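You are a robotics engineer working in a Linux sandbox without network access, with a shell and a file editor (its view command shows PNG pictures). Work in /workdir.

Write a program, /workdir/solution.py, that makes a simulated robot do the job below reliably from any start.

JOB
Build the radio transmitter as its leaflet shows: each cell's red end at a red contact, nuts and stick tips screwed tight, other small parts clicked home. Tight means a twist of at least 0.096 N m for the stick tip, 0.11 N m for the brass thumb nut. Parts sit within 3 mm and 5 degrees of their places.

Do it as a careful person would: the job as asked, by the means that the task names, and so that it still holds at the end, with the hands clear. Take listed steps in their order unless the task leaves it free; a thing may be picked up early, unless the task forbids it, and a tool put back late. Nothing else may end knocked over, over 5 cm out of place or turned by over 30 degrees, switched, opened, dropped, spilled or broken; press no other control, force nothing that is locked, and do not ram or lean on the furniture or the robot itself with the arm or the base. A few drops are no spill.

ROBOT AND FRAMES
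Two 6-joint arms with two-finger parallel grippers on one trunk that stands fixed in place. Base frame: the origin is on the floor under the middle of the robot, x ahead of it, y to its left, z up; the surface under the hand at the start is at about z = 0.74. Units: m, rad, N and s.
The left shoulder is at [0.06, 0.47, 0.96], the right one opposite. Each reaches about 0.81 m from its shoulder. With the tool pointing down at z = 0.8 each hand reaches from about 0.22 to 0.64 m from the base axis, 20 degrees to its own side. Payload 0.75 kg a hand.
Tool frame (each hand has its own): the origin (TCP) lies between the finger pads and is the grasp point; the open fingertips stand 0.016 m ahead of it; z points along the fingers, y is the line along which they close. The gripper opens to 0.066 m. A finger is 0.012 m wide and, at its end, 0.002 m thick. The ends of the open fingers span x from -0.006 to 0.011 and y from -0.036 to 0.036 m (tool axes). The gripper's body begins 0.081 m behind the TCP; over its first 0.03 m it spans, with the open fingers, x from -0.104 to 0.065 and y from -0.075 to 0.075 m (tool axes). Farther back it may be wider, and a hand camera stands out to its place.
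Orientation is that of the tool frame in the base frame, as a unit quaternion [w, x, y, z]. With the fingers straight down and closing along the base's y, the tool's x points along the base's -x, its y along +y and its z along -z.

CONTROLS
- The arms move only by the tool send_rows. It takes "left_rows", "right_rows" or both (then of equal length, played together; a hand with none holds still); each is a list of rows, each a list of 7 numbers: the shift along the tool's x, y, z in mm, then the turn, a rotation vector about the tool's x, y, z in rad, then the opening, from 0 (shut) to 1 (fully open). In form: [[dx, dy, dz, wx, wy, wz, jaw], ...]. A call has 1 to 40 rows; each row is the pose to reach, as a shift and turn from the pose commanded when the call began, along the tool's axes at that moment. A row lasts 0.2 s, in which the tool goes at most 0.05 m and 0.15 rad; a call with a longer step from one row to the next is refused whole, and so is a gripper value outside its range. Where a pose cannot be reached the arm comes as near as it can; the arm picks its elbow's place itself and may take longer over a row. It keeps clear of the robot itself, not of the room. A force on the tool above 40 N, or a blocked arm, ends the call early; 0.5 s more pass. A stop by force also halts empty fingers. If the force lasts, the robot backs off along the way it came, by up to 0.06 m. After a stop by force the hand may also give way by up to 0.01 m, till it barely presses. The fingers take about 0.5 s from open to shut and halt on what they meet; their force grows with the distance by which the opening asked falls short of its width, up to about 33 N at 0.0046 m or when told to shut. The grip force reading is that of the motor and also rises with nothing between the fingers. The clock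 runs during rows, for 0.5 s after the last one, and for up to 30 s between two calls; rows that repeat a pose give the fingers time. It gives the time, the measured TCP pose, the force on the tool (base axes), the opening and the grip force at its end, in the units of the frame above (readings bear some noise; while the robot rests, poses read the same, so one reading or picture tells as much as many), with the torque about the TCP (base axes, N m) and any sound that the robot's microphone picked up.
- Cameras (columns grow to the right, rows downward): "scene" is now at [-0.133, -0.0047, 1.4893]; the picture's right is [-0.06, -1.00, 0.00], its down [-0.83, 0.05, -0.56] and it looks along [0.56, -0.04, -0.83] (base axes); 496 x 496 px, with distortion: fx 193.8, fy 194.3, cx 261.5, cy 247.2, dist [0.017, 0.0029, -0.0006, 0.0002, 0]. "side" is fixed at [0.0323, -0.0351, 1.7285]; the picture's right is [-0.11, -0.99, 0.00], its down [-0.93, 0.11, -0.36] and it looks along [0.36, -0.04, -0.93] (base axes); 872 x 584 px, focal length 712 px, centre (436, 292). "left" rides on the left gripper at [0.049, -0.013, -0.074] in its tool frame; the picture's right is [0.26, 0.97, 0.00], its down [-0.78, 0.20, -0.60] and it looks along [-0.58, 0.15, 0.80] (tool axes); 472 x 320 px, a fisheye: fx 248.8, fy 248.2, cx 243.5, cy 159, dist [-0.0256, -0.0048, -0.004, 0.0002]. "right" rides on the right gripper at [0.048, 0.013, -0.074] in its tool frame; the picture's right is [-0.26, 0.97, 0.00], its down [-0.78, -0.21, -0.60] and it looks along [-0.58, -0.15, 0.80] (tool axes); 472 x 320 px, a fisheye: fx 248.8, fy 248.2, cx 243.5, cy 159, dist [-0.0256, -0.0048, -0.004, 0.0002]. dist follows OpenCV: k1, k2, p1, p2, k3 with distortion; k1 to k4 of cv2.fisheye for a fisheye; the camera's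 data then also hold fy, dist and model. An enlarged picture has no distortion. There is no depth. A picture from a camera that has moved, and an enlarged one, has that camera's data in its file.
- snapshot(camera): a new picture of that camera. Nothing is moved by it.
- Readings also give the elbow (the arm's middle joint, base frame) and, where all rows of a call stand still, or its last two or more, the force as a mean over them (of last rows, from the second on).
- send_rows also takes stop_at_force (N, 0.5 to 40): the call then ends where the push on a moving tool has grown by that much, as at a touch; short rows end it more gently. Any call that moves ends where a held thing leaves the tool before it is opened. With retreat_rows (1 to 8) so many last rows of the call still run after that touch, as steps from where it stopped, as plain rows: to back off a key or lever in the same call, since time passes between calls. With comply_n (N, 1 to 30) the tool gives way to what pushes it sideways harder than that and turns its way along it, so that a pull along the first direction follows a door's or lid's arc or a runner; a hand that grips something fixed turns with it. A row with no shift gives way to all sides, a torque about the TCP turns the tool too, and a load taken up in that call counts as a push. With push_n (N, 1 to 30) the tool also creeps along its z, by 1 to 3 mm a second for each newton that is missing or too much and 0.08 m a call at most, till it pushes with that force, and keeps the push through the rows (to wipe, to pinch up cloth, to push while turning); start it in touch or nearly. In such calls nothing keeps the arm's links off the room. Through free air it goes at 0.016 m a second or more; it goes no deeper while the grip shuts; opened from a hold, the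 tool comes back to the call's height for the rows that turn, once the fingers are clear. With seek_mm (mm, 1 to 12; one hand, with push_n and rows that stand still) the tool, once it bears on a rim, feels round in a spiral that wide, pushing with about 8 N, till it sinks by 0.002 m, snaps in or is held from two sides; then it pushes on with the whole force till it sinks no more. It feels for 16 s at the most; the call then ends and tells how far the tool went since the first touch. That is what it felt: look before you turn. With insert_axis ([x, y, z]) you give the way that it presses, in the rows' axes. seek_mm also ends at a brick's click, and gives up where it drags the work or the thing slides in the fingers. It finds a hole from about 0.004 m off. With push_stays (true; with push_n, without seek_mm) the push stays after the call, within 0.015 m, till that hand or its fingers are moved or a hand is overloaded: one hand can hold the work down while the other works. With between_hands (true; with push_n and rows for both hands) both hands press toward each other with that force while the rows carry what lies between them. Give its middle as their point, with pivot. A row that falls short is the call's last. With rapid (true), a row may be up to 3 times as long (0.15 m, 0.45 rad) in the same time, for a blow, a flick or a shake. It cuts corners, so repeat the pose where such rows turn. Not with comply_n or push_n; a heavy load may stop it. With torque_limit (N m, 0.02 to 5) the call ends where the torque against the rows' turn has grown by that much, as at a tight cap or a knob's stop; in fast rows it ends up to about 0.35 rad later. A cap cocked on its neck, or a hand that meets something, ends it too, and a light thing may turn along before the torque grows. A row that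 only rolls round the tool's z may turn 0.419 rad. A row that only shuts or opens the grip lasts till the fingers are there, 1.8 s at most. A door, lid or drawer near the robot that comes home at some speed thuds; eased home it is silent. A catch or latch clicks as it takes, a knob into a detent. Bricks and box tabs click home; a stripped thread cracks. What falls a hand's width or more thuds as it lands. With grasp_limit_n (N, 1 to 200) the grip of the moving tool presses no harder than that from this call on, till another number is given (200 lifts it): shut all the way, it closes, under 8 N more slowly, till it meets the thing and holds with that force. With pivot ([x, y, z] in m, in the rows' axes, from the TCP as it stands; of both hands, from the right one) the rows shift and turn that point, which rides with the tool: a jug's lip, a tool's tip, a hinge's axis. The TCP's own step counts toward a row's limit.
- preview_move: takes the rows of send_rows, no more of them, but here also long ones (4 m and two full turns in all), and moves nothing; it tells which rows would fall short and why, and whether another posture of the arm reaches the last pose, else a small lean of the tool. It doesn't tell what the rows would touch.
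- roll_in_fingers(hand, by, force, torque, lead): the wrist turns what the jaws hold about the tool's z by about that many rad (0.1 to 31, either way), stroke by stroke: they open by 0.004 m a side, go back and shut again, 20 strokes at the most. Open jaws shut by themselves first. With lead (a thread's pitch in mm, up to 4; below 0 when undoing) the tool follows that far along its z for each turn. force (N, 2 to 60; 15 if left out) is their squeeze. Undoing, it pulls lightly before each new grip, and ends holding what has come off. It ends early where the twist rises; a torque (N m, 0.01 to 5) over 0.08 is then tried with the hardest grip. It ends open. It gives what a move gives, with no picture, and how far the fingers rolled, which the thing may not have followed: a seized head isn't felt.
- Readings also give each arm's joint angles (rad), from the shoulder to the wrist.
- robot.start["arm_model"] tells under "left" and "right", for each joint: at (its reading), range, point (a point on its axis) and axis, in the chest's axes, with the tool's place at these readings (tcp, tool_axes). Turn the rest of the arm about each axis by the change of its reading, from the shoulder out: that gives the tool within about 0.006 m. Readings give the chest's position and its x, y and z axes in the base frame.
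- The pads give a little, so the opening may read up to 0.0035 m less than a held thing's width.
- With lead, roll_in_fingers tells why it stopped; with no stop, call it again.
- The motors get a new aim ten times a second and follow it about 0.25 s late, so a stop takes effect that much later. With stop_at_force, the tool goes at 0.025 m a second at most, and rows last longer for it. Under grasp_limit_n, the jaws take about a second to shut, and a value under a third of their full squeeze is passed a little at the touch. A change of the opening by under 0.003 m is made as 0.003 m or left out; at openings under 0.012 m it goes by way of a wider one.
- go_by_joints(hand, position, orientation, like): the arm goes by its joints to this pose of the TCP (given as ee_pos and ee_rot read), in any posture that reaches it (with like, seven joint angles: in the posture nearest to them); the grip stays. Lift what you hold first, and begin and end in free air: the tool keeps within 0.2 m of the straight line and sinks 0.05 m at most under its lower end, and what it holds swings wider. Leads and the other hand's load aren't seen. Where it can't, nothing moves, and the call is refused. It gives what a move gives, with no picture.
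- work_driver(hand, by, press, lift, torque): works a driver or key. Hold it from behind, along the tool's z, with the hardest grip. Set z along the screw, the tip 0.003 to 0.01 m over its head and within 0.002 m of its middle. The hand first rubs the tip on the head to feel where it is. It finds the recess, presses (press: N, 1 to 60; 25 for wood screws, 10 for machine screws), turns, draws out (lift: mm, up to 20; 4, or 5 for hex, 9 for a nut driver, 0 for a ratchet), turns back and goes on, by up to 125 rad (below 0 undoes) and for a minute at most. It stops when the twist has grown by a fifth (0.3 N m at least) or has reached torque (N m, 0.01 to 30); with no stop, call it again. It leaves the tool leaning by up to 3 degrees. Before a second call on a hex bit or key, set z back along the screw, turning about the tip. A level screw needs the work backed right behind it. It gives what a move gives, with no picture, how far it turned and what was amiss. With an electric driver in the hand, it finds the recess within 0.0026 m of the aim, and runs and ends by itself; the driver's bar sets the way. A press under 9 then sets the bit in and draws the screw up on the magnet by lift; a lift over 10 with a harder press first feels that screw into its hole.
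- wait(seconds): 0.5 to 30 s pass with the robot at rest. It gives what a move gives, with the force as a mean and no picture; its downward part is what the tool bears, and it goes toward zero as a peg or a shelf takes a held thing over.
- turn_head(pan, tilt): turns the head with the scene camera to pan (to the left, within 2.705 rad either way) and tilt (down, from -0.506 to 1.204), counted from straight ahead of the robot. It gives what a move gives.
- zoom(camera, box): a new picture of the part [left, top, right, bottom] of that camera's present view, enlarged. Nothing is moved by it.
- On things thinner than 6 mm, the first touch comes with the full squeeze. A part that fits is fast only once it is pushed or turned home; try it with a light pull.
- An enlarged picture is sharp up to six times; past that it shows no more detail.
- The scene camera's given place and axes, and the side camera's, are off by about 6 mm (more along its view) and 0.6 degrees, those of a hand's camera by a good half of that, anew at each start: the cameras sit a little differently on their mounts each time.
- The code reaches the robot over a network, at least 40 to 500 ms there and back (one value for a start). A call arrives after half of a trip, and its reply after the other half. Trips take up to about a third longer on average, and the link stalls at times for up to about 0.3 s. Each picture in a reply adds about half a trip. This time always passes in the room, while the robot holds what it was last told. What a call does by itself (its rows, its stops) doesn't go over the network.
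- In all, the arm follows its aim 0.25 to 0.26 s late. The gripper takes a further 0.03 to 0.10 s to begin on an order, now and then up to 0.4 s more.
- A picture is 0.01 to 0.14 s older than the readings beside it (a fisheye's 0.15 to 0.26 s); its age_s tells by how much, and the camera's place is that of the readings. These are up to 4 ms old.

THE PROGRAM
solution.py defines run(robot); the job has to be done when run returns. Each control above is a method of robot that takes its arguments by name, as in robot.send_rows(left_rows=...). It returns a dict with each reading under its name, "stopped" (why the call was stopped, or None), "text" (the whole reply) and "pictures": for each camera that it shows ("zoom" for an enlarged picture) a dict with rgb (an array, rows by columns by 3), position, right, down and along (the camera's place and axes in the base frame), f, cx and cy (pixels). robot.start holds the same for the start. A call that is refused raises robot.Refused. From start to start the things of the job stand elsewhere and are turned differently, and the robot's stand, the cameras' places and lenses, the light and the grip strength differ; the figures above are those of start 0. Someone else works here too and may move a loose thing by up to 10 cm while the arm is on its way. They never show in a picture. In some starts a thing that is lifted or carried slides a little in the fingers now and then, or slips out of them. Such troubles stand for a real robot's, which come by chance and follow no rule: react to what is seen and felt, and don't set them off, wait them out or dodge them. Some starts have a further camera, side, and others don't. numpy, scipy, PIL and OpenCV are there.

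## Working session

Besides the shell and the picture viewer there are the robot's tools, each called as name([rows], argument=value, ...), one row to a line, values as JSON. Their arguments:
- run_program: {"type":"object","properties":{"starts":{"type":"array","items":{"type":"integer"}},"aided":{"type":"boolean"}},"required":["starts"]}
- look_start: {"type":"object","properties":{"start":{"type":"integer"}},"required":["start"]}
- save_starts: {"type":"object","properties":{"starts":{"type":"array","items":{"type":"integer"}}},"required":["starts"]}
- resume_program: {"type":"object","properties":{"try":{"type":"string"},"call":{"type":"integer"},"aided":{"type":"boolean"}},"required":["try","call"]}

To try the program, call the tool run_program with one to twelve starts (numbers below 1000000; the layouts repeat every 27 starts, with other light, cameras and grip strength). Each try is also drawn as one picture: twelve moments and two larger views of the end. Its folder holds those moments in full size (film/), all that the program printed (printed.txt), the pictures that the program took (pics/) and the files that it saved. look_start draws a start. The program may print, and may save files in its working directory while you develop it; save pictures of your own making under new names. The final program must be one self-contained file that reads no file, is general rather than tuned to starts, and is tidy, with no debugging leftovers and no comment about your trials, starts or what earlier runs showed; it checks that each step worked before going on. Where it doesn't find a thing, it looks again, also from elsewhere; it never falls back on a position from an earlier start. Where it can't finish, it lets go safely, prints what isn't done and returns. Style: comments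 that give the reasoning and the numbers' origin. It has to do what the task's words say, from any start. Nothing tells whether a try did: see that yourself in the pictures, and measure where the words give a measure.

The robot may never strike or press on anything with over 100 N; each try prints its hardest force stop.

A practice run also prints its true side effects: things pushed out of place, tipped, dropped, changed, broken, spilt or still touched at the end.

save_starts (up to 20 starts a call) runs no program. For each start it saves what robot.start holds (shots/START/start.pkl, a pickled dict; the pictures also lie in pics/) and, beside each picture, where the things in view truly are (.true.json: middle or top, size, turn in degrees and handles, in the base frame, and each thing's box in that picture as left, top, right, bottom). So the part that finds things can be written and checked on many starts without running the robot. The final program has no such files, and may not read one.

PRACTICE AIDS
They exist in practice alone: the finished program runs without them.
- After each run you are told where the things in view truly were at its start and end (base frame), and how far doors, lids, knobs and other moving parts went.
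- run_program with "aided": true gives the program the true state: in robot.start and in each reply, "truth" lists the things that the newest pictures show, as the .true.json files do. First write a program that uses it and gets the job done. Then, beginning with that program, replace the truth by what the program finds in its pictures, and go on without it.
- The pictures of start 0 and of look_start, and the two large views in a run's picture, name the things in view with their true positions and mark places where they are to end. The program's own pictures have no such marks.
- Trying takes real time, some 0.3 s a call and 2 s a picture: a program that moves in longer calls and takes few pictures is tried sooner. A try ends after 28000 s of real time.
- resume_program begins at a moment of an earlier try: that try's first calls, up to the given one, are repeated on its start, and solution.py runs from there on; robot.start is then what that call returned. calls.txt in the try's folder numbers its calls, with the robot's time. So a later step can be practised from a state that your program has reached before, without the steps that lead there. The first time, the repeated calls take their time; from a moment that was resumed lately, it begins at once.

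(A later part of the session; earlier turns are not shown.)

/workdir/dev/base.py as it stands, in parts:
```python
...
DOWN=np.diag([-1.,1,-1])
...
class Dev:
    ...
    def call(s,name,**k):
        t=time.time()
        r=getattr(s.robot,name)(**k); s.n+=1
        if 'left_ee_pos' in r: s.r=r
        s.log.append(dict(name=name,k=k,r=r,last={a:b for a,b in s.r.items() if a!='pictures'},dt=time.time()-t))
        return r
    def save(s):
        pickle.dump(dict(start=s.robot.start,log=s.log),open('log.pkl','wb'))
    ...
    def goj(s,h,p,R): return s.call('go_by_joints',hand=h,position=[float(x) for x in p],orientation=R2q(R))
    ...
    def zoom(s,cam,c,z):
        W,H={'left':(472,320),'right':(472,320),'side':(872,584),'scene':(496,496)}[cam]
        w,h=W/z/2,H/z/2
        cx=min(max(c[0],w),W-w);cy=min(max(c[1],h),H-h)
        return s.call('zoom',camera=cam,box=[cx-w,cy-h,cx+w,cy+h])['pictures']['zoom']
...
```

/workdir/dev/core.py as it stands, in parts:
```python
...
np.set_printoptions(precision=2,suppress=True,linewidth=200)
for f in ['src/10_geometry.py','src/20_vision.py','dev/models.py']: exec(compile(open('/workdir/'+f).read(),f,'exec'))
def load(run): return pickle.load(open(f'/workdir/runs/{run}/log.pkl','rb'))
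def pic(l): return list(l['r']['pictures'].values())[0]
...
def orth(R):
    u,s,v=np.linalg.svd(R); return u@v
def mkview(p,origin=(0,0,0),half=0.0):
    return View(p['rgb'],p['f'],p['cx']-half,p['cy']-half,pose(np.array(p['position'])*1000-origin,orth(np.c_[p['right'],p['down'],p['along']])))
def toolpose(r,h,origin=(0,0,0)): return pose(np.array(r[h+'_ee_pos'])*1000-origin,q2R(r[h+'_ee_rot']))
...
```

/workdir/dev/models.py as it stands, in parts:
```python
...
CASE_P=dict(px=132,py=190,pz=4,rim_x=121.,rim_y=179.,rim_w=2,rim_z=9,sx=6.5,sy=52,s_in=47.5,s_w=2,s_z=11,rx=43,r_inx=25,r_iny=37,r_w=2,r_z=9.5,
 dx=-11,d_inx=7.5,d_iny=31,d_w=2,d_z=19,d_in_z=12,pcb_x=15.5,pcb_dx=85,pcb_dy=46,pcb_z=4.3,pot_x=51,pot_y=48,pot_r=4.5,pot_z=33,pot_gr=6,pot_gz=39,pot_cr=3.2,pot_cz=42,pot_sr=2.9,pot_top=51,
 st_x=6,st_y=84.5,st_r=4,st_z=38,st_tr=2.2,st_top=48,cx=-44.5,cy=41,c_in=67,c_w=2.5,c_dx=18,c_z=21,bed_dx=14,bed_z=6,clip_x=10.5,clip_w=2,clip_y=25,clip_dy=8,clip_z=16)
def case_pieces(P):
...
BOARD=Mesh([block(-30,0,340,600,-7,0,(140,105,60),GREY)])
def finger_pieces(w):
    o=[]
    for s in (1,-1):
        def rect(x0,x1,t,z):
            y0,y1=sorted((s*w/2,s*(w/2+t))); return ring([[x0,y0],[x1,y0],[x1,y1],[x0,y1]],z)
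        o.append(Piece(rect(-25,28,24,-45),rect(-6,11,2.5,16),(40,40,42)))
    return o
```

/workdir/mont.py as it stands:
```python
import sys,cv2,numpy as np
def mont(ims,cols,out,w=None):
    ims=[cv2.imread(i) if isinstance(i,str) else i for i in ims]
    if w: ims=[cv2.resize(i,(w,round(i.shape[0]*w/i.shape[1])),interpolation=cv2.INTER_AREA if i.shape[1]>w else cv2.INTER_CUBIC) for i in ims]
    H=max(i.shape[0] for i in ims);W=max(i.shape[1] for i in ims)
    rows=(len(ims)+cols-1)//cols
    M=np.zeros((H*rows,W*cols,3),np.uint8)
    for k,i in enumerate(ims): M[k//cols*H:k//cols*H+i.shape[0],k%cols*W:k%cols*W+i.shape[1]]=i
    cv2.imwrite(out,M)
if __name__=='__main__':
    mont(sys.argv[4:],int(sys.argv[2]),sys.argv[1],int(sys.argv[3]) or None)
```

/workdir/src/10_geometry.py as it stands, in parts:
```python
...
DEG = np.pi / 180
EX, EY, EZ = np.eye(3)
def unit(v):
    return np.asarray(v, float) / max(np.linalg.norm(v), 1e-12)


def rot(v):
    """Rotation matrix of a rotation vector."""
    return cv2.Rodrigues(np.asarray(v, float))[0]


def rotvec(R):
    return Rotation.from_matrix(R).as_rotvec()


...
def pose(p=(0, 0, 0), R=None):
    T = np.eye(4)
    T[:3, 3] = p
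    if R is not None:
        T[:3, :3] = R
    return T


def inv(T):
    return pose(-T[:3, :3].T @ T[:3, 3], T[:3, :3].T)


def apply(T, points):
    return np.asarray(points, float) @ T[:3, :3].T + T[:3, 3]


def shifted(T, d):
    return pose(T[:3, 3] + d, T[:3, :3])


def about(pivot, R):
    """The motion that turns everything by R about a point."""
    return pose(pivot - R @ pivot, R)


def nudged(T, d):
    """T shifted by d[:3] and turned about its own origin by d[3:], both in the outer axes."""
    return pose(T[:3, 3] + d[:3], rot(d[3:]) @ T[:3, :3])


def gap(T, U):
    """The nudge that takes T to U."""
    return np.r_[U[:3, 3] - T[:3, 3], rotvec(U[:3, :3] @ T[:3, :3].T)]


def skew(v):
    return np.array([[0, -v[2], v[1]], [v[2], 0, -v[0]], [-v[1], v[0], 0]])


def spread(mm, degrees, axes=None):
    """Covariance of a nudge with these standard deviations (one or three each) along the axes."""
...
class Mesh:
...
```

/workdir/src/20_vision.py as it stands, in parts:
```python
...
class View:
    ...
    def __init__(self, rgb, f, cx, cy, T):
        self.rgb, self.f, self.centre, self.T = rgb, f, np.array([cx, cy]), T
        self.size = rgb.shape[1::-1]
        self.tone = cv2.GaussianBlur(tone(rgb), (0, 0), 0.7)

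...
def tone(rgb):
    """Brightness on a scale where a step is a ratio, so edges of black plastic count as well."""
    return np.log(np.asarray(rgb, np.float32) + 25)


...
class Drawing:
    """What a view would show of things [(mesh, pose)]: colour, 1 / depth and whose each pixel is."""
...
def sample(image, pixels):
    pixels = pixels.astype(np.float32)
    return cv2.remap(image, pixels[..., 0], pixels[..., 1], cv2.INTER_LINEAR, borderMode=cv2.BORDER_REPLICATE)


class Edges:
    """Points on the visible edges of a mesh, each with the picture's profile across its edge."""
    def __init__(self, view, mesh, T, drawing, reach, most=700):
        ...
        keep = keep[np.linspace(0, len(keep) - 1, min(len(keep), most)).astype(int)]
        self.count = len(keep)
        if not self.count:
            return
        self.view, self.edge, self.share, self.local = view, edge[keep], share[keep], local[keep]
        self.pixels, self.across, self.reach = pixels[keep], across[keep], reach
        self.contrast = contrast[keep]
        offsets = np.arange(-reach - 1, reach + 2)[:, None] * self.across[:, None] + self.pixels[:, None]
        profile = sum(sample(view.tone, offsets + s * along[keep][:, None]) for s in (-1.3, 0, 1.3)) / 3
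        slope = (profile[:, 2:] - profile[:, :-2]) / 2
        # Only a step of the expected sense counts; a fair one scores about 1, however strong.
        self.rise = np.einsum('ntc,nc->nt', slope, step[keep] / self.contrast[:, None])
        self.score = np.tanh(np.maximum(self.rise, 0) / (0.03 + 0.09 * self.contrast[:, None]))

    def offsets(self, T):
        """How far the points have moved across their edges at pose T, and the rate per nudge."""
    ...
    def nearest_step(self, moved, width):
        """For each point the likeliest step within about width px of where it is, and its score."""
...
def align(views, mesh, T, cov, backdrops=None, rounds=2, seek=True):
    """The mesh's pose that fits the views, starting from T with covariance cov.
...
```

View /tmp/m.png

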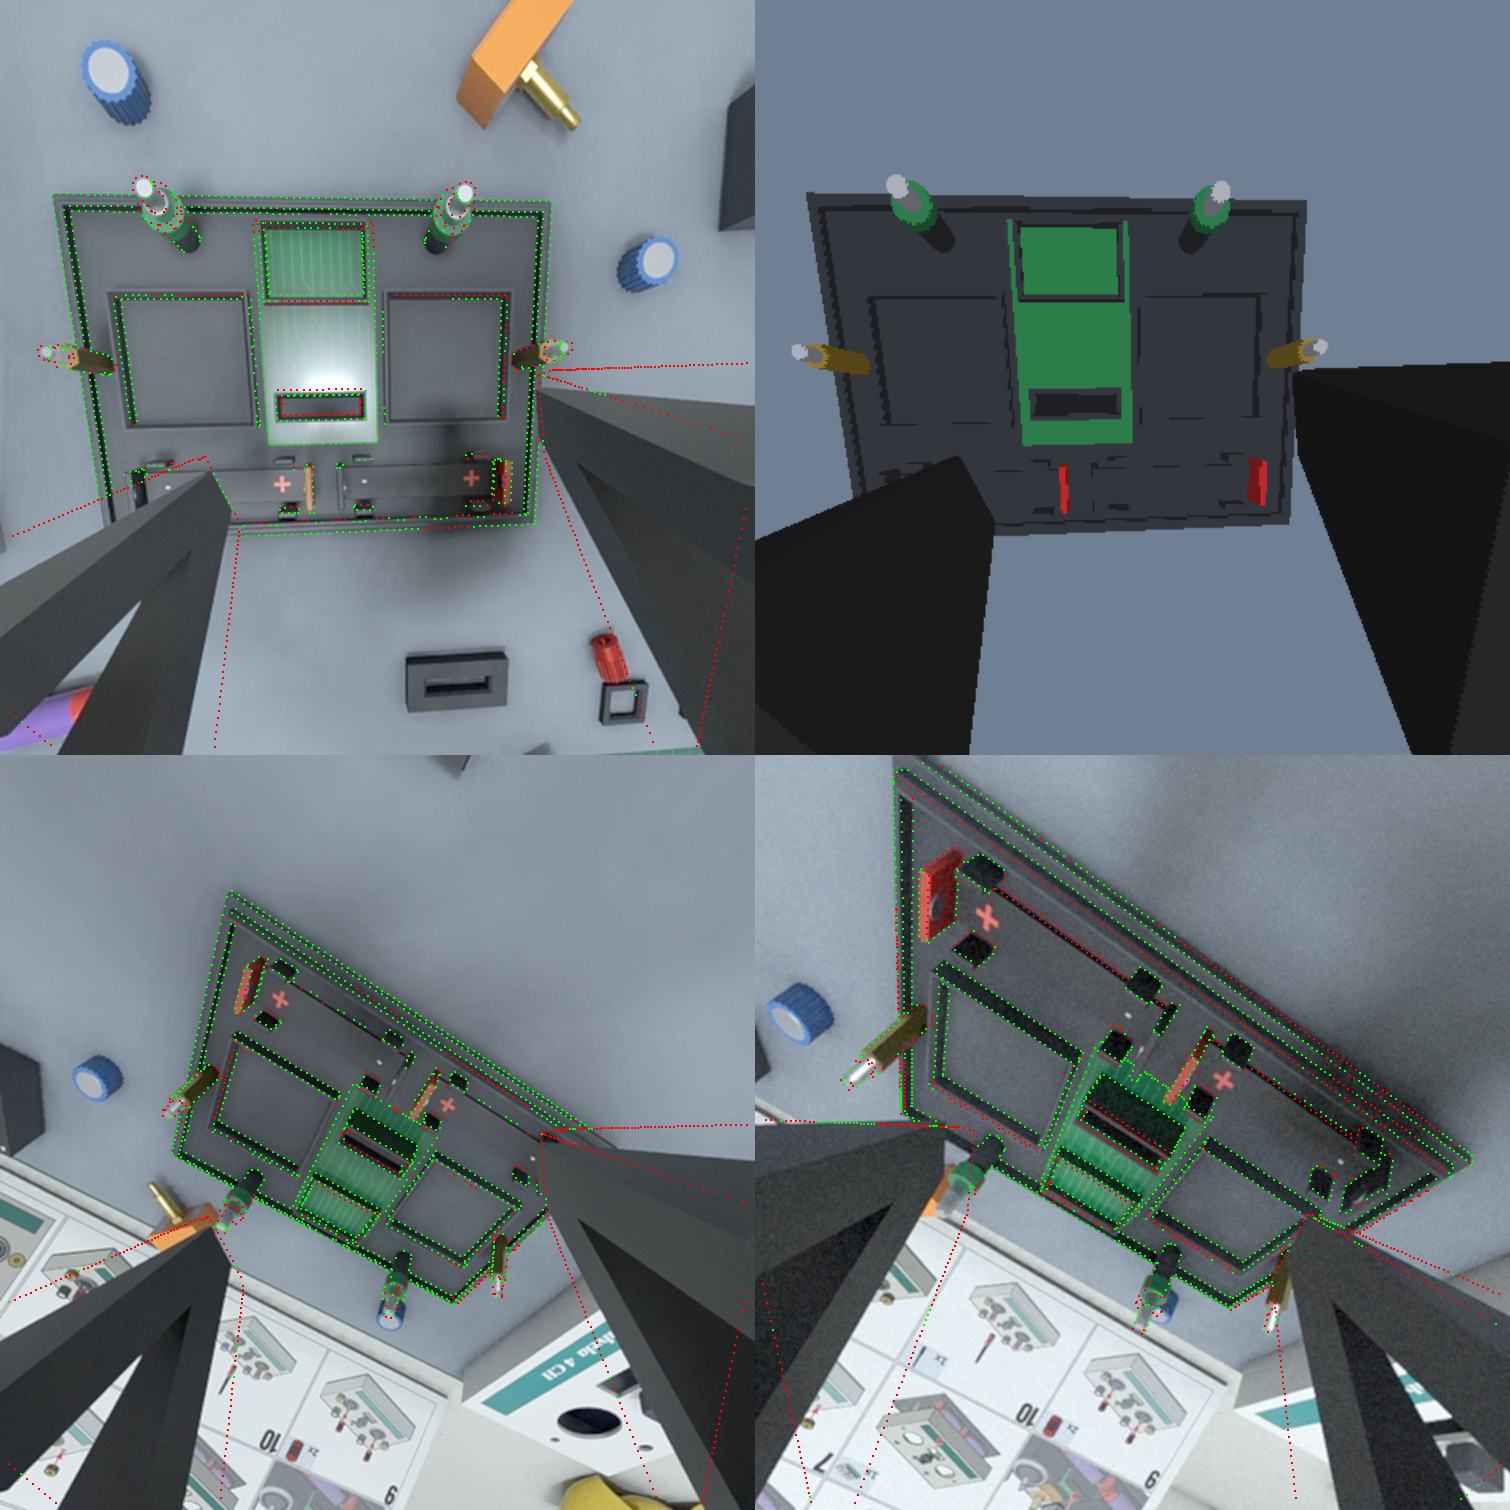

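```bash
cd /workdir; python3 - <<'E'
s=open('src/20_vision.py').read()
s=s.replace("self.tone = cv2.GaussianBlur(tone(rgb), (0, 0), 0.7)","self.smooth = cv2.GaussianBlur(rgb.astype(np.float32), (0, 0), 0.7)")
s=s.replace("sample(view.tone,","sample(view.smooth,")
s=s.replace("""        self.rise = np.einsum('ntc,nc->nt', slope, step[keep] / self.contrast[:, None])
        self.score = np.tanh(np.maximum(self.rise, 0) / (0.03 + 0.09 * self.contrast[:, None]))
""","""        sense = step[keep] / self.contrast[:, None]
        self.rise = np.einsum('ntc,nc->nt', slope, sense)
        ratio = np.einsum('ntc,nc->nt', slope / (profile[:, 1:-1] + 25), sense)
        self.score = np.tanh(np.maximum(ratio, 0) / (0.03 + 0.09 * self.contrast[:, None]))
""")
open('src/20_vision.py','w').write(s)
E
cat >> dev/core.py <<'E'
def refine(builder,P,groups,fixed=(),iters=4,widths=(2.5,1.8,1.3,1.0,1.0,1.0),sig=1.0,verbose=True):
    """groups: list of dict(views,T,cov,backs). Returns refined P; T's are updated."""
    names=[k for k in P if k not in fixed]; P=dict(P); P0=dict(P)
    for g in groups: g.setdefault('T0',g['T'])
    for it in range(iters):
        M=Mesh(builder(P)); dE=np.array([(Mesh(builder({**P,k:P[k]+0.01})).ends-M.ends)/0.01 for k in names])
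        n=len(names); A=np.eye(n)/sig**2*0.2; b=np.array([P0[k]-P[k] for k in names])/sig**2*0.2; keep=[]; hits=0;cnt=0; ss=0
        w0=widths[min(it,len(widths)-1)]
        for g in groups:
            T=g['T']; pr=np.linalg.inv(g['cov']+1e-12*np.eye(6)); H=pr.copy(); r=pr@gap(T,g['T0']); B=np.zeros((6,n))
            for v,bk in zip(g['views'],g['backs']):
                e=Edges(v,M,T,Drawing(v,[(M,T)],bk),int(max(7,3*w0)),2000)
                if not e.count: continue
                mv,J=e.offsets(T); f,s=e.nearest_step(mv,w0); w=s/(1+(f/(0.7*w0))**2)**2/1.5**2
                dl=dE[:,e.edge,0]*(1-e.share[:,None])+dE[:,e.edge,1]*e.share[:,None]
                Jp=np.einsum('knc,nc->nk',dl@T[:3,:3].T,J[:,:3])
                H+=J.T*w@J; r+=J.T@(w*f); B+=J.T*w@Jp; A+=Jp.T*w@Jp; b+=Jp.T@(w*f)
                ok=(s>0.35)&(abs(f)<1.3); hits+=ok.sum(); cnt+=e.count; ss+=(f[ok]**2).sum()
            Hi=np.linalg.inv(H); A-=B.T@Hi@B; b-=B.T@Hi@r; keep.append((Hi,r,B))
        d=np.linalg.solve(A,b)*1.0; sd=np.sqrt(np.diag(np.linalg.inv(A)))
        for k,x in zip(names,d): P[k]+=x
        for g,(Hi,r,B) in zip(groups,keep): g['T']=nudged(g['T'],Hi@(r-B@d))
        if verbose: print(it,'match %.3f rms %.3f maxstep %.2f'%(hits/cnt,np.sqrt(ss/hits),abs(d).max()))
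    print(', '.join('%s=%.2f%s'%(k,P[k],'' if s<0.1 else '(%.1f)'%s) for k,s in zip(names,sd)))
    return P
E
cat > /tmp/a.py <<'E'
import sys; sys.path.insert(0,'/workdir/dev')
from core import *
O=np.array([485,-20,748.])
cams={(r,i):T for r,i,T,m in pickle.load(open('/tmp/cams.pkl','rb'))}
G=[]
F=Mesh(finger_pieces(66))
for run in ['006_start0','006_start1','006_start27']:
  L=[l for l in load(run)['log'] if l.get('tag','').startswith('hand')]
  for i,l in enumerate(L):
    h=l['tag'].split()[1]
    v=mkview(pic(l),O); tp=toolpose(l['last'],h,O); T0=v.T.copy(); v.T=cams[run,i]
    G.append(dict(views=[v],T=np.eye(4),cov=spread(5,3),backs=[Drawing(v,[(BOARD,np.eye(4)),(F,v.T@inv(T0)@tp)])],key=(run,i)))
P=refine(case_pieces,CASE_P,G,fixed=['py'],iters=12,widths=(2.5,2.5,2.5,2,2,1.6,1.6,1.3,1.3,1.0))
pickle.dump([(*g['key'],inv(g['T'])@g['views'][0].T,0) for g in G],open('/tmp/cams2.pkl','wb'))
pickle.dump(P,open('/tmp/caseP.pkl','wb'))
E
time python3 /tmp/a.py
```

```text
0 match 0.735 rms 0.582 maxstep 2.45
1 match 0.799 rms 0.543 maxstep 2.38
2 match 0.815 rms 0.532 maxstep 2.44
3 match 0.824 rms 0.527 maxstep 1.54
4 match 0.828 rms 0.521 maxstep 0.61
5 match 0.829 rms 0.518 maxstep 0.63
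6 match 0.828 rms 0.514 maxstep 0.65
7 match 0.802 rms 0.521 maxstep 0.55
8 match 0.812 rms 0.527 maxstep 0.74
9 match 0.821 rms 0.515 maxstep 0.50
10 match 0.822 rms 0.506 maxstep 0.68
11 match 0.826 rms 0.503 maxstep 0.62
px=131.89, pz=5.46, rim_x=120.62, rim_y=179.06, rim_w=2.17, rim_z=10.71, sx=6.07, sy=52.15, s_in=47.17, s_w=2.09, s_z=11.58, rx=42.41, r_inx=25.60, r_iny=37.04, r_w=2.14, r_z=11.73(0.1), dx=-11.96, d_inx=10.80, d_iny=34.96, d_w=-0.01, d_z=21.74(0.1), d_in_z=20.46(0.2), pcb_x=15.30(0.1), pcb_dx=84.77(0.2), pcb_dy=46.28, pcb_z=5.61, pot_x=51.08, pot_y=48.13, pot_r=4.84, pot_z=33.66(0.1), pot_gr=6.57, pot_gz=34.24(0.1), pot_cr=3.20(2.2), pot_cz=42.00(2.2), pot_sr=2.34, pot_top=50.74(0.1), st_x=6.06, st_y=84.41, st_r=4.31, st_z=36.77(0.1), st_tr=1.68, st_top=48.76(0.1), cx=-44.01, cy=41.12, c_in=66.37, c_w=2.88, c_dx=17.52, c_z=21.32(0.1), bed_dx=13.98, bed_z=8.42(0.1), clip_x=10.95, clip_w=2.16, clip_y=25.14, clip_dy=7.38, clip_z=17.37(0.1)
real	0m41.251s
user	1m8.063s
sys	0m1.353s
```

```bash
cd /workdir; cat >> dev/core.py <<'E'
JI=[0,1,3,4,5,6]
def chain(am,q):
    """returns joint points, axes (6) and tool pose in base frame (mm)"""
    T=np.eye(4); P=[];A=[]
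    for j,qq in zip(JI,q):
        p=np.array(am['point'][j])*1000+[0,0,960]; a=unit(am['axis'][j])
        P.append(apply(T,p)); A.append(T[:3,:3]@a)
        T=T@about(p,rot(a*(qq-am['at'][j])))
    return np.array(P),np.array(A),T@pose(np.array(am['tcp'])*1000+[0,0,960],orth(np.array(am['tool_axes']).T))
E
cat > /tmp/a.py <<'E'
import sys; sys.path.insert(0,'/workdir/dev')
from core import *
O=np.array([485,-20,748.])
cams={(r,i):T for r,i,T,m in pickle.load(open('/tmp/cams2.pkl','rb'))}
for run in ['006_start0','006_start1','006_start27']:
  D=load(run); L=[l for l in D['log'] if l.get('tag','').startswith('hand')]
  for h in ('right','left'):
    rows=[];ys=[];fk=[]
    for i,l in enumerate(L):
        if not l['tag'].endswith(h): continue
        v=mkview(pic(l),O); tp=toolpose(l['last'],h,O); g=gap(tp,cams[run,i]@inv(v.T)@tp)
        q=np.array(l['last'][h+'_joint angles'])[JI]
        P,A,T=chain(D['start']['arm_model'][h],q); P=P-O
        fk.append(gap(shifted(T,-O),tp))
        J=np.vstack([np.cross(A,tp[:3,3]-P).T,A.T])
        # gravity torques (Nm) with guessed masses
        ms=[(1.2,(P[1]+P[2])/2,1),(1.0,(P[2]+P[4])/2,2),(0.35,P[4],3),(0.35,(P[4]+P[5])/2,4),(0.7,tp[:3,3]-tp[:3,2]*95-tp[:3,0]*15,5)]
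        tau=np.array([sum(A[j]@np.cross(c-P[j],[0,0,-9.81*m])/1000 for m,c,k in ms if k>=j) for j in range(6)])
        R=tp[:3,:3]; Jc=np.kron(np.eye(2),R); Jc[:3,3:]=R@skew(inv(tp)[:3,:3]@v.T[:3,3]+inv(tp)[:3,3])
        rows.append(dict(off=J*DEG,sag=(J*tau*DEG)[:,1:],cam=Jc*np.r_[1,1,1,DEG,DEG,DEG],base=np.eye(6)[:,:3],play=(J*np.tanh(tau/0.05)*DEG)[:,3:],tau=tau)); ys.append(g)
    W=np.r_[np.ones(3)/0.3,np.ones(3)/(0.1*DEG)]
    print(run,h,'fk err',np.std(fk,0)*np.r_[1,1,1,1/DEG,1/DEG,1/DEG])
    for keys in (['off','cam'],['off','cam','sag'],['off','cam','sag','base','play']):
        sd=dict(off=[2]*6,cam=[3,3,3,.4,.4,.4],sag=[0.5,0.5,2,2,2],base=[2]*3,play=[1]*3)
        A=np.vstack([np.hstack([r[k] for k in keys])*W[:,None] for r in rows]); y=np.concatenate([g*W for g in ys])
        s=np.concatenate([sd[k] for k in keys]); x=np.linalg.solve(A.T@A+np.diag(1/s**2),A.T@y)
        res=((y-A@x).reshape(-1,6)/W); print('  ',res.std(0)*np.r_[1,1,1,1/DEG,1/DEG,1/DEG],x)
E
python3 /tmp/a.py
```

```text
006_start0 right fk err [0.19 0.3  0.46 0.07 0.05 0.07]
   [0.62 0.59 0.79 0.12 0.18 0.11] [-0.59  0.45 -0.8   0.34  1.28  1.95  0.18  1.35 -0.82  0.11  0.09  0.12]
   [0.55 0.43 0.48 0.2  0.16 0.07] [-0.61  1.64 -1.06  0.4   1.13  1.94  0.3   1.37 -1.75  0.14  0.11  0.11 -0.09  0.04 -0.49  0.5   1.55]
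   [0.44 0.2  0.4  0.09 0.15 0.04] [-0.17  0.11 -0.15  0.28  0.94  2.44  0.37  1.38 -1.79  0.08  0.07  0.1  -0.05  0.13 -0.09 -0.26  0.07  6.13  0.68 -2.16 -0.    0.05  0.02]
006_start0 left fk err [0.29 0.22 0.31 0.06 0.06 0.04]
   [0.41 0.56 0.52 0.12 0.15 0.1 ] [ 0.6   0.77 -0.84 -2.71  1.02  2.73 -5.74  3.03  6.9  -0.1  -0.12 -0.19]
   [0.35 0.41 0.55 0.09 0.16 0.09] [ 0.61  0.61  1.51 -2.71  1.01  2.74 -5.52  2.98  6.45 -0.09 -0.08 -0.17  0.02 -0.44 -0.31  0.07 -0.29]
   [0.32 0.33 0.51 0.07 0.15 0.06] [ 0.47  0.54  0.57 -2.66  0.86  2.61 -5.39  2.86  6.51 -0.17 -0.09 -0.15  0.   -0.16 -0.29  0.24 -0.02  0.13 -2.27  0.63  0.04 -0.12 -0.01]
006_start1 right fk err [0.22 0.3  0.34 0.07 0.07 0.07]
   [0.51 0.28 0.65 0.09 0.19 0.05] [-1.21  0.13 -0.31  2.31  1.46  1.39  4.45  2.36 -2.99  0.31  0.31  0.02]
   [0.49 0.24 0.42 0.12 0.18 0.07] [-1.22  1.09 -0.44  2.35  1.44  1.37  4.55  2.37 -3.62  0.33  0.33  0.02 -0.07  0.02 -0.26 -0.09 -0.03]
   [0.45 0.17 0.42 0.09 0.16 0.03] [-0.85  0.39 -0.14  2.27  1.64  1.72  4.58  2.49 -4.73  0.31  0.29  0.04 -0.04  0.   -0.24 -0.29  0.07  3.58 -1.33 -3.24 -0.01 -0.    0.01]
006_start1 left fk err [0.29 0.34 0.29 0.04 0.05 0.04]
   [0.42 0.28 0.67 0.22 0.23 0.17] [ 2.22  0.3  -0.11 -5.31 -1.11  5.06 -1.66 -3.12 -2.64 -0.1  -0.26 -0.15]
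   [0.44 0.37 0.63 0.25 0.2  0.13] [ 2.23 -0.26  1.31 -5.32 -0.97  5.1  -1.66 -3.12 -2.08 -0.1  -0.27 -0.13  0.04 -0.25  0.33 -0.48 -1.67]
   [0.38 0.4  0.5  0.1  0.18 0.05] [ 1.45  0.69  0.14 -5.18 -0.72  4.33 -1.58 -3.02 -2.53 -0.17 -0.28 -0.14  0.01 -0.2  -0.04  0.62 -0.01 -7.34 -3.49  0.51  0.06 -0.2  -0.08]
006_start27 right fk err [0.27 0.33 0.43 0.06 0.07 0.07]
   [0.57 0.46 0.76 0.1  0.18 0.1 ] [-0.63  0.32 -0.63  0.36  1.28  1.81 -1.63  0.04  4.23 -0.05 -0.2   0.1 ]
   [0.51 0.34 0.46 0.16 0.16 0.07] [-0.65  1.47 -0.84  0.4   1.16  1.81 -1.52  0.04  3.52 -0.03 -0.19  0.07 -0.08  0.03 -0.36  0.39  1.65]
   [0.42 0.17 0.37 0.07 0.16 0.04] [-0.25  0.29 -0.09  0.29  1.04  2.23 -1.49  0.05  3.83 -0.09 -0.22  0.09 -0.06  0.12 -0.02 -0.14  0.06  5.2   0.34 -0.94  0.01 -0.09  0.03]
006_start27 left fk err [0.36 0.29 0.44 0.06 0.07 0.09]
   [0.32 0.49 0.6  0.13 0.16 0.1 ] [ 0.61  0.8  -0.84 -2.64  1.03  2.58  2.67  0.66 -4.7  -0.03 -0.33 -0.13]
   [0.32 0.38 0.61 0.09 0.15 0.09] [ 0.61  0.61  1.42 -2.65  1.06  2.58  2.88  0.6  -5.11 -0.02 -0.3  -0.13  0.02 -0.42 -0.26 -0.15 -0.68]
   [0.35 0.34 0.59 0.07 0.16 0.06] [ 0.46  0.77  0.71 -2.6   0.92  2.45  2.95  0.56 -4.79 -0.09 -0.3  -0.09  0.   -0.23 -0.32  0.06 -0.04 -0.62 -1.68  1.45  0.05 -0.1  -0.02]
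```

```bash
cd /workdir; cat > /tmp/a.py <<'E'
import sys; sys.path.insert(0,'/workdir/dev')
from core import *
np.set_printoptions(precision=3)
U=np.r_[1,1,1,1/DEG,1/DEG,1/DEG]
for h in ('right','left'):
  allm=[]
  for run in ['006_start0','006_start1','006_start27']:
    D=load(run); L=[l for l in D['log'] if l.get('tag','').endswith(h)]
    a=[];b=[];c=[]
    for l in L:
        cam=mkview(pic(l)).T; tp=toolpose(l['last'],h); T=chain(D['start']['arm_model'][h],np.array(l['last'][h+'_joint angles'])[JI])[2]
        a.append(gap(np.eye(4),inv(tp)@T)); 
        M=inv(T)@cam; b.append(M); c.append(inv(tp)@cam)
    gb=np.array([gap(b[0],m) for m in b]);gc=np.array([gap(b[0],m) for m in c])
    print(h,'ee-fk',np.mean(a,0)*U,np.std(a,0)*U,'\n  cam-fk',gb.std(0)*U,'cam-ee',gc.std(0)*U)
    allm+=c
  m=nudged(allm[0],np.mean([gap(allm[0],x) for x in allm],0)); print(np.array2string(m,precision=5), rotvec(m[:3,:3]))
am=D['start']['arm_model']['right']
P,A,T=chain(am,np.zeros(6)); print(P,A,T)
am=D['start']['arm_model']['left']
P,A,T=chain(am,np.zeros(6)); print(P,A,T)
E
python3 /tmp/a.py
cat > solution.py <<'E'
import sys; sys.path.insert(0,'/workdir/dev')
from base import *
def run(robot):
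    d=Dev(robot)
    d.goj('left',[0.33,0.42,1.0],DOWN)
    h='right'
    d.goj(h,[0.44,-0.10,0.87],DOWN)
    def send(rows,tag):
        d.call('send_rows',right_rows=[[*map(float,r),1.] for r in rows]); d.log[-1]['tag']=tag
    def look(tag): d.zoom(h,(243,105),1.7); d.log[-1]['tag']=tag
    look('look')
    for ax in range(3):
        for s in [1]*6+[-1]*12+[1]*6:
            v=np.zeros(6); v[ax]=s*0.7
            send([v],f'step{ax}'); look('look')
    d.save()
E
```

```text
right ee-fk [-0.036  0.018 -0.044 -0.004 -0.032  0.018] [0.279 0.331 0.421 0.057 0.053 0.069] 
  cam-fk [0.498 0.436 0.46  0.038 0.063 0.045] cam-ee [0.344 0.333 0.187 0.036 0.047 0.043]
right ee-fk [-0.069  0.089  0.099 -0.048  0.019 -0.023] [0.307 0.325 0.269 0.062 0.083 0.062] 
  cam-fk [0.339 0.518 0.273 0.062 0.066 0.044] cam-ee [0.368 0.331 0.126 0.045 0.079 0.043]
right ee-fk [ 0.012  0.033 -0.001  0.026 -0.008 -0.015] [0.299 0.371 0.394 0.064 0.07  0.06 ] 
  cam-fk [0.269 0.66  0.409 0.057 0.066 0.053] cam-ee [0.378 0.523 0.186 0.043 0.047 0.035]
[[ -0.25621  -0.77561  -0.57688  48.5694 ]
 [  0.96662  -0.20572  -0.15272  12.91449]
 [ -0.00022  -0.59675   0.80243 -74.23911]
 [  0.        0.        0.        1.     ]] [-0.448 -0.582  1.759]
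left ee-fk [ 0.014  0.031 -0.05  -0.014  0.001  0.017] [0.249 0.265 0.326 0.067 0.06  0.045] 
  cam-fk [0.318 0.35  0.356 0.051 0.031 0.049] cam-ee [0.242 0.352 0.165 0.041 0.056 0.037]
left ee-fk [-0.021  0.09  -0.055 -0.001  0.015  0.001] [0.4   0.313 0.272 0.049 0.043 0.047] 
  cam-fk [0.379 0.304 0.244 0.078 0.074 0.049] cam-ee [0.178 0.318 0.144 0.078 0.058 0.042]
left ee-fk [ 0.161 -0.06  -0.095  0.006  0.021 -0.021] [0.347 0.41  0.332 0.062 0.071 0.093] 
  cam-fk [0.38  0.37  0.369 0.044 0.043 0.068] cam-ee [0.325 0.241 0.169 0.048 0.044 0.049]
[[  0.25599  -0.77568  -0.57688  48.70805]
 [  0.96668   0.2055    0.15266 -12.84508]
 [  0.00013  -0.59674   0.80244 -73.97082]
 [  0.        0.        0.        1.     ]] [-0.544 -0.419  1.264]
[[  60.    -470.     912.   ]
 [  60.    -470.     960.   ]
 [ 119.591 -469.994 1260.024]
 [ 119.652 -469.991 1459.998]
 [ 119.631 -470.008 1559.917]
 [ 119.582 -470.036 1664.629]] [[ 0.  0.  1.]
 [-0.  1.  0.]
 [-0.  1. -0.]
 [ 0.  0.  1.]
 [-0.  1.  0.]
 [ 0. -0.  1.]] [[   1.      -0.001   -0.001  119.555]
 [   0.001    1.      -0.    -470.016]
 [   0.001    0.       1.    1759.64 ]
 [   0.       0.       0.       1.   ]]
[[  60.     470.     911.9  ]
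 [  60.     470.     960.   ]
 [ 119.604  469.992 1259.985]
 [ 119.639  469.987 1459.96 ]
 [ 119.557  470.025 1559.975]
 [ 119.541  469.974 1664.795]] [[ 0.  0. -1.]
 [-0.  1.  0.]
 [-0.  1.  0.]
 [-0. -0. -1.]
 [-0.  1. -0.]
 [-0.  0. -1.]] [[   1.       0.001   -0.001  119.496]
 [  -0.001    1.      -0.     469.982]
 [   0.001    0.       1.    1759.813]
 [   0.       0.       0.       1.   ]]
```

run_program(starts=[0], aided=true)

```text
start 0: the program ran to its end; ended at 66 s after 147 calls; force stops 0; side effects: none; picture: runs/007_start0/film.png
truly, at the start (base frame, m): stick unit middle [0.496, -0.273, 0.776], turned -136.0 degrees; stick unit middle [0.566, -0.212, 0.776], turned -177.0 degrees; transmitter cover middle [0.51, 0.185, 0.773], turned 0.0 degrees; lithium cell middle [0.337, 0.114, 0.757], turned -77.0 degrees; stick tip middle [0.349, -0.157, 0.754], turned 111.0 degrees; trim knob middle [0.584, 0.046, 0.756], turned 93.0 degrees; brass thumb nut middle [0.297, -0.303, 0.754], turned -154.0 degrees; lithium cell middle [0.372, 0.259, 0.757], turned 41.0 degrees; stick tip middle [0.32, -0.215, 0.758], turned -90.0 degrees; trim knob middle [0.527, -0.156, 0.756], turned -172.0 degrees; brass thumb nut middle [0.37, -0.265, 0.754], turned -90.0 degrees; display module middle [0.273, -0.13, 0.754], turned 31.0 degrees; radio module middle [0.587, -0.104, 0.76], turned -40.0 degrees; transmitter aerial middle [0.435, -0.275, 0.794], turned -90.0 degrees; grey project board middle [0.455, -0.02, 0.75], turned -90.0 degrees; transmitter case middle [0.485, -0.02, 0.773], turned -90.0 degrees
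truly, at the end (base frame, m): stick unit middle [0.496, -0.273, 0.776], turned -136.0 degrees; stick unit middle [0.566, -0.212, 0.776], turned -177.0 degrees; transmitter cover middle [0.51, 0.185, 0.773], turned 0.0 degrees; lithium cell middle [0.337, 0.114, 0.757], turned -77.0 degrees; stick tip middle [0.349, -0.157, 0.754], turned 111.0 degrees; trim knob middle [0.584, 0.046, 0.756], turned 93.0 degrees; brass thumb nut middle [0.297, -0.303, 0.754], turned -154.0 degrees; lithium cell middle [0.372, 0.259, 0.757], turned 41.0 degrees; stick tip middle [0.32, -0.215, 0.758], turned -90.0 degrees; trim knob middle [0.527, -0.156, 0.756], turned -172.0 degrees; brass thumb nut middle [0.37, -0.265, 0.754], turned -90.0 degrees; display module middle [0.273, -0.13, 0.754], turned 31.0 degrees; radio module middle [0.587, -0.104, 0.76], turned -40.0 degrees; transmitter aerial middle [0.435, -0.275, 0.794], turned -90.0 degrees; transmitter case middle [0.485, -0.02, 0.773], turned -90.0 degrees; grey project board middle [0.455, -0.02, 0.75], turned -90.0 degrees
```

```bash
cd /workdir; cat > /tmp/a.py <<'E'
import sys; sys.path.insert(0,'/workdir/dev')
from core import *
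O=np.array([485,-20,748.])
M=Mesh(case_pieces({**pickle.load(open('/tmp/caseP.pkl','rb')),'d_w':2,'d_inx':7,'d_iny':31,'d_in_z':12,'pot_gz':39}));F=Mesh(finger_pieces(66))
MNT=pose([48.64,12.88,-74.1],rot([-0.448,-0.582,1.759]))
D=load('007_start0'); cmd=np.zeros(3); E=None; t0=None
for l in D['log']:
    if l.get('tag','').startswith('step'): cmd+=np.array(l['k']['right_rows'][0][:3])*[-1,1,-1]
    if l.get('tag')=='look':
        v=mkview(pic(l),O); tp=toolpose(l['last'],'right',O); T0=v.T.copy(); tc=T0@inv(MNT)
        if E is not None: v.T=E@v.T
        for cov in (spread(7,2.5),spread(2,1)) if E is None else (spread(1,.5),):
            fit=align([v],M,np.eye(4),cov,[Drawing(v,[(BOARD,np.eye(4)),(F,v.T@inv(MNT))])]); v.T=inv(fit.T)@v.T
        E=v.T@inv(T0); tt=v.T@inv(MNT)
        q=np.array(l['last']['right_joint angles'])[JI]
        if t0 is None: t0=(tp,tc,tt,q)
        print(cmd,'ee',gap(t0[0],tp)[:3],'cam',gap(t0[1],tc)[:3],'true',gap(t0[2],tt)[:3],np.round((q-t0[3])*1000).astype(int))
E
python3 /tmp/a.py | awk 'NR<=25 || NR%2==1' | sed 's/  */ /g'
```

```text
[0. 0. 0.] ee [0. 0. 0.] cam [0. 0. 0.] true [0. 0. 0.] [0 0 0 0 0 0]
[-0.7 0. 0. ] ee [ 1.7 0.8 -0.6] cam [ 1.31 0.86 -0.22] true [ 3.1 1.37 -1.46] [-2 5 -7 0 0 4]
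[-1.4 0. 0. ] ee [ 1.7 0.8 -0.6] cam [ 1.4 0.9 -0.32] true [ 3.19 1.52 -1.66] [-2 5 -7 0 0 6]
[-2.1 0. 0. ] ee [ 1.9 1. -0.7] cam [ 1.54 1.08 -0.39] true [ 3.29 1.78 -1.73] [-2 5 -7 0 -2 7]
[-2.8 0. 0. ] ee [ 2.1 1.2 -0.8] cam [ 1.69 1.29 -0.56] true [ 3.37 1.95 -1.91] [-2 5 -7 0 -4 7]
[-3.5 0. 0. ] ee [ 1.3 0.1 -2.6] cam [ 0.44 0.03 -2.17] true [ 2.32 1.07 -3.56] [-2 5 -1 0 -5 7]
[-4.2 0. 0. ] ee [ 1.2 0. -2.7] cam [ 0.33 0.03 -2.28] true [ 2.32 0.97 -3.79] [-2 5 0 0 -5 7]
[-3.5 0. 0. ] ee [ 1.1 0. -2.8] cam [ 0.32 -0.09 -2.38] true [ 2.25 0.9 -3.86] [-2 5 0 0 -5 7]
[-2.8 0. 0. ] ee [ 1. -0.1 -2.8] cam [ 0.22 -0.09 -2.38] true [ 2.24 0.92 -3.84] [-2 5 0 0 -5 7]
[-2.1 0. 0. ] ee [ 1.1 0. -2.7] cam [ 0.23 0.02 -2.27] true [ 2.21 0.96 -3.79] [-2 5 0 0 -5 7]
[-1.4 0. 0. ] ee [ 1.3 0.2 -2.4] cam [ 0.49 0.18 -2.05] true [ 2.42 1.2 -3.45] [-2 5 0 0 -5 7]
[-0.7 0. 0. ] ee [ 2. 1.1 -0.9] cam [ 1.45 1.13 -0.67] true [ 3.35 2.08 -1.81] [-2 7 -7 0 -2 7]
[0. 0. 0.] ee [ 2.1 1.1 -0.8] cam [ 1.56 1.13 -0.67] true [ 3.42 2.05 -1.87] [-2 7 -8 0 -2 7]
[0.7 0. 0. ] ee [ 2.5 0.8 -0.8] cam [ 1.88 0.93 -0.56] true [ 3.74 1.81 -1.89] [-2 7 -8 0 -2 7]
[1.4 0. 0. ] ee [ 2.7 0.9 -0.9] cam [ 1.98 0.94 -0.55] true [ 3.88 1.87 -1.79] [-2 7 -8 0 -2 7]
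[2.1 0. 0. ] ee [ 3.4 1.3 -0.9] cam [ 2.81 1.42 -0.44] true [ 4.61 2.53 -1.81] [ -2 11 -14 0 0 7]
[2.8 0. 0. ] ee [ 4.3 2. -0.9] cam [ 3.51 1.91 -0.55] true [ 5.3 3.14 -1.78] [ -2 14 -21 0 3 7]
[3.5 0. 0. ] ee [5. 1.8 0. ] cam [4.25 1.59 0.38] true [ 5.99 2.84 -0.98] [ -4 14 -24 0 5 6]
[4.2 0. 0. ] ee [ 5.5 1.7 -0.2] cam [4.76 1.49 0.19] true [ 6.6 2.77 -1.23] [ -6 16 -26 0 7 6]
[3.5 0. 0. ] ee [ 5.4 1.7 -0.1] cam [5.05 1.59 0.08] true [ 6.71 2.9 -1.13] [ -6 16 -26 0 7 6]
[2.8 0. 0. ] ee [5.5 1.8 0. ] cam [5.16 1.69 0.08] true [ 6.81 2.94 -1.13] [ -6 16 -27 0 7 6]
[2.1 0. 0. ] ee [ 5.5 1.8 -0.1] cam [ 5.15 1.68 -0.02] true [ 6.76 2.8 -1.28] [ -6 16 -27 0 7 6]
[1.4 0. 0. ] ee [ 5.4 1.6 -0.9] cam [ 4.92 1.48 -0.44] true [ 6.59 2.39 -2. ] [ -6 16 -26 0 5 6]
[0.7 0. 0. ] ee [ 5.3 1.5 -1. ] cam [ 4.9 1.36 -0.64] true [ 6.54 2.37 -2.17] [ -6 16 -24 0 5 6]
[-0. 0. 0.] ee [ 4.4 0.6 -3.2] cam [ 3.65 0.42 -2.86] true [ 5.5 1.45 -4.12] [ -6 16 -17 0 2 6]
[-0. 1.4 0. ] ee [ 4.2 0.4 -3.2] cam [ 3.52 0.39 -2.87] true [ 5.42 1.34 -4.13] [ -6 16 -17 0 2 6]
[-0. 2.8 0. ] ee [ 4.8 1. -1.8] cam [ 4.17 0.9 -1.4 ] true [ 5.97 1.99 -2.84] [ -6 16 -22 0 5 6]
[-0. 4.2 0. ] ee [ 5.9 2.2 -1. ] cam [ 5.23 2.43 -0.62] true [ 7.06 3.62 -2.02] [ -4 21 -33 0 8 6]
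[-0. 2.8 0. ] ee [ 5.9 2.4 -1. ] cam [ 5.24 2.54 -0.72] true [ 7.15 3.82 -2.04] [ -4 21 -33 0 8 6]
[-0. 1.4 0. ] ee [ 5.4 2.2 -1.6] cam [ 4.86 2.37 -1.36] true [ 6.69 3.33 -2.74] [ -4 21 -31 0 8 6]
[-0. -0. 0.] ee [ 4.4 1.5 -3.9] cam [ 3.95 1.26 -3.65] true [ 5.77 2.46 -4.97] [ -4 21 -24 0 3 6]
[-0. -1.4 0. ] ee [ 2.6 -0.5 -7.7] cam [ 2.09 -0.29 -7.61] true [ 3.93 0.51 -8.71] [ -4 21 -10 0 -4 6]
[-0. -2.8 0. ] ee [ 2.6 -1.1 -8.2] cam [ 2.14 -1.23 -7.74] true [ 3.98 -0.15 -9.04] [-6 21 -8 -2 -4 6]
[-0. -4.2 0. ] ee [ 2.3 -2. -9.2] cam [ 1.7 -1.98 -9. ] true [ 3.47 -1.1 -10.22] [-6 19 -3 -2 -5 4]
[-0. -2.8 0. ] ee [ 2.1 -2.3 -9. ] cam [ 1.44 -2.24 -8.82] true [ 3.32 -1.28 -10.02] [-6 19 -1 -2 -5 4]
[-0. -1.4 0. ] ee [ 2.3 -2.2 -8.5] cam [ 1.7 -2.09 -8.29] true [ 3.6 -1.15 -9.51] [-6 18 -3 -2 -4 4]
[-0. 0. 0.] ee [ 3.1 -1.7 -7.3] cam [ 2.22 -1.95 -7.15] true [ 4.17 -0.72 -8.35] [-6 18 -7 -2 -2 4]
[-0. 0. -1.4] ee [ 3.2 -1.6 -6.9] cam [ 2.21 -1.67 -6.5 ] true [ 4.33 -0.59 -7.98] [-6 18 -7 -2 -2 4]
[-0. 0. -2.8] ee [ 3.4 -1.3 -6.6] cam [ 2.48 -1.41 -6.27] true [ 4.61 -0.24 -7.68] [-6 18 -8 -2 -2 4]
[-0. 0. -4.2] ee [ 3.7 -1.1 -6.4] cam [ 2.76 -1.13 -6.03] true [ 4.76 0.05 -7.49] [ -6 18 -10 -2 -4 4]
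[-0. 0. -2.8] ee [ 4. -0.5 -6.5] cam [ 3.38 -0.53 -6.08] true [ 5.17 0.4 -7.53] [ -6 19 -10 -2 -5 4]
[-0. 0. -1.4] ee [ 4. -0.5 -6.4] cam [ 3.38 -0.62 -5.98] true [ 5.19 0.37 -7.44] [ -6 18 -10 -2 -5 4]
[-0. 0. 0.] ee [ 3.8 -0.7 -6.2] cam [ 3.2 -0.8 -5.81] true [ 5.05 0.22 -7.22] [ -6 18 -10 -2 -4 4]
[-0. 0. 1.4] ee [ 3.4 -1.2 -5.8] cam [ 2.66 -1.05 -5.48] true [ 4.74 -0.11 -6.85] [ -6 18 -10 -2 0 4]
[-0. 0. 2.8] ee [ 3. -1.5 -5.4] cam [ 2.31 -1.39 -5.04] true [ 4.23 -0.43 -6.47] [ -6 18 -12 -2 3 4]
[-0. 0. 4.2] ee [ 2.8 -1.6 -5.1] cam [ 2.2 -1.67 -4.8 ] true [ 3.97 -0.57 -6.07] [ -6 18 -12 -2 7 4]
[-0. 0. 2.8] ee [ 3.1 -1.4 -4.6] cam [ 2.29 -1.43 -4.35] true [ 4.14 -0.29 -5.54] [ -6 18 -14 -2 7 4]
[-0. 0. 1.4] ee [ 3.3 -1.2 -4.2] cam [ 2.56 -1.16 -4.02] true [ 4.31 -0.19 -5.26] [ -6 18 -15 -2 7 4]
[-0. 0. -0.] ee [ 3.5 -0.7 -4.2] cam [ 2.94 -0.65 -3.54] true [ 4.91 0.35 -5.09] [ -6 18 -15 -2 3 4]
```

```bash
cd /workdir; cat > src/30_kinematics.py <<'E'
# ----------------------------------------------------------------------------------------------
# The arm's geometry (robot.start["arm_model"], turned back to all joints at zero), in the frame
# of its shoulder: a turret, two pitch joints, then roll, pitch and roll about one wrist point.
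# ----------------------------------------------------------------------------------------------

SHOULDERS = {'left': np.array([60.0, 470, 960]), 'right': np.array([60.0, -470, 960])}
JOINT_SIGNS = {'left': np.array([-1, 1, 1, -1, 1, -1]), 'right': np.ones(6)}
UPPER_ARM, FOREARM, HAND = np.array([59.6, 0, 300]), 300.0, 199.8
UPPER_LENGTH, UPPER_LEAN = np.linalg.norm(UPPER_ARM), np.arctan2(UPPER_ARM[0], UPPER_ARM[2])
JOINT_LOW = np.array([-3.054, -1.815, 0.035, -3.054, -1.833, -3.054])
JOINT_HIGH = np.array([3.054, 1.222, 3.107, 3.054, 2.199, 3.054])


def about_y(a):
    c, s = np.cos(a), np.sin(a)
    return np.array([[c, 0, s], [0, 1, 0], [-s, 0, c]])


def about_z(a):
    c, s = np.cos(a), np.sin(a)
    return np.array([[c, -s, 0], [s, c, 0], [0, 0, 1]])


def linkage(q):
    """The tool's pose, and a point on each joint's axis and its direction."""
    turret = about_z(q[0])
    upper = turret @ about_y(q[1])
    fore = upper @ about_y(q[2])
    rolled = fore @ about_z(q[3])
    tool = rolled @ about_y(q[4]) @ about_z(q[5])
    elbow = upper @ UPPER_ARM
    wrist = elbow + FOREARM * fore[:, 2]
    points = np.array([np.zeros(3), np.zeros(3), elbow, wrist, wrist, wrist])
    axes = np.array([EZ, turret[:, 1], turret[:, 1], fore[:, 2], rolled[:, 1], tool[:, 2]])
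    return pose(wrist + HAND * tool[:, 2], tool), points, axes


def forward(q):
    return linkage(q)[0]


def jacobian(q):
    """The nudge of the tool per radian of each joint (columns)."""
    T, points, axes = linkage(q)
    return np.vstack([np.cross(axes, T[:3, 3] - points).T, axes.T])


def inverse(T):
    """Joint angles (elbow up, wrist bent down) for a tool pose; the arm is straight if it is too far."""
    wrist = T[:3, 3] - HAND * T[:3, 2]
    bend = np.arccos(np.clip((wrist @ wrist - UPPER_LENGTH ** 2 - FOREARM ** 2)
                             / (2 * UPPER_LENGTH * FOREARM), -1, 1))
    turret = np.arctan2(wrist[1], wrist[0])
    shoulder = (np.arctan2(np.hypot(wrist[0], wrist[1]), wrist[2]) - UPPER_LEAN
                - np.arctan2(FOREARM * np.sin(bend), UPPER_LENGTH + FOREARM * np.cos(bend)))
    elbow = bend + UPPER_LEAN
    R = (about_z(turret) @ about_y(shoulder + elbow)).T @ T[:3, :3]
    return np.array([turret, shoulder, elbow, np.arctan2(R[1, 2], R[0, 2]),
                     np.arccos(np.clip(R[2, 2], -1, 1)), np.arctan2(R[2, 1], -R[2, 0])])
E
sed -i "s#'src/20_vision.py',#'src/20_vision.py','src/30_kinematics.py',#" dev/core.py
cat > solution.py <<'E'
import sys; sys.path.insert(0,'/workdir/dev')
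from core import *
from base import Dev,DOWN,tool
def run(robot):
    d=Dev(robot)
    d.goj('left',[0.33,0.42,1.0],DOWN)
    h='right'
    p=np.array([0.44,-0.10,0.86]); R=tool(45,0)
    d.goj(h,p,R); d.call('wait',seconds=1)
    q0=inverse(pose(p*1000-SHOULDERS[h],R)); cur=[q0.copy()]
    def send(qs,tag):
        T0=forward(cur[0]); rows=[]
        for q in qs:
            M=inv(T0)@forward(q); rows.append([*map(float,M[:3,3]),*map(float,rotvec(M[:3,:3])),1.])
        d.call('send_rows',right_rows=rows); cur[0]=qs[-1].copy(); d.log[-1].update(tag=tag,cmd=qs[-1].copy())
    def wait(s,tag): d.call('wait',seconds=s); d.log[-1].update(tag=tag,cmd=cur[0].copy())
    sg=np.array([1,1,-1,1,1,1.])
    wait(1,'A')
    for s in [1]*14+[-1]*28+[1]*24:
        send([cur[0]+sg*s*0.002],'A')
    for t in (1,2,4,8): wait(t,'W')
    # single moves of several sizes and speeds
    for size in (0.03,0.06):
      for n in (1,3,8):
        for s in (1,-1,1,-1):
            send([q0+sg*s*size*(1-k/n) for k in range(1)]*2,'B0')
            send([q0+sg*s*size*(1-(k+1)/n) for k in range(n)],f'B {size} {n} {s}')
            wait(1,f'Bw')
    d.save()
E
```

```text
(no output)
```

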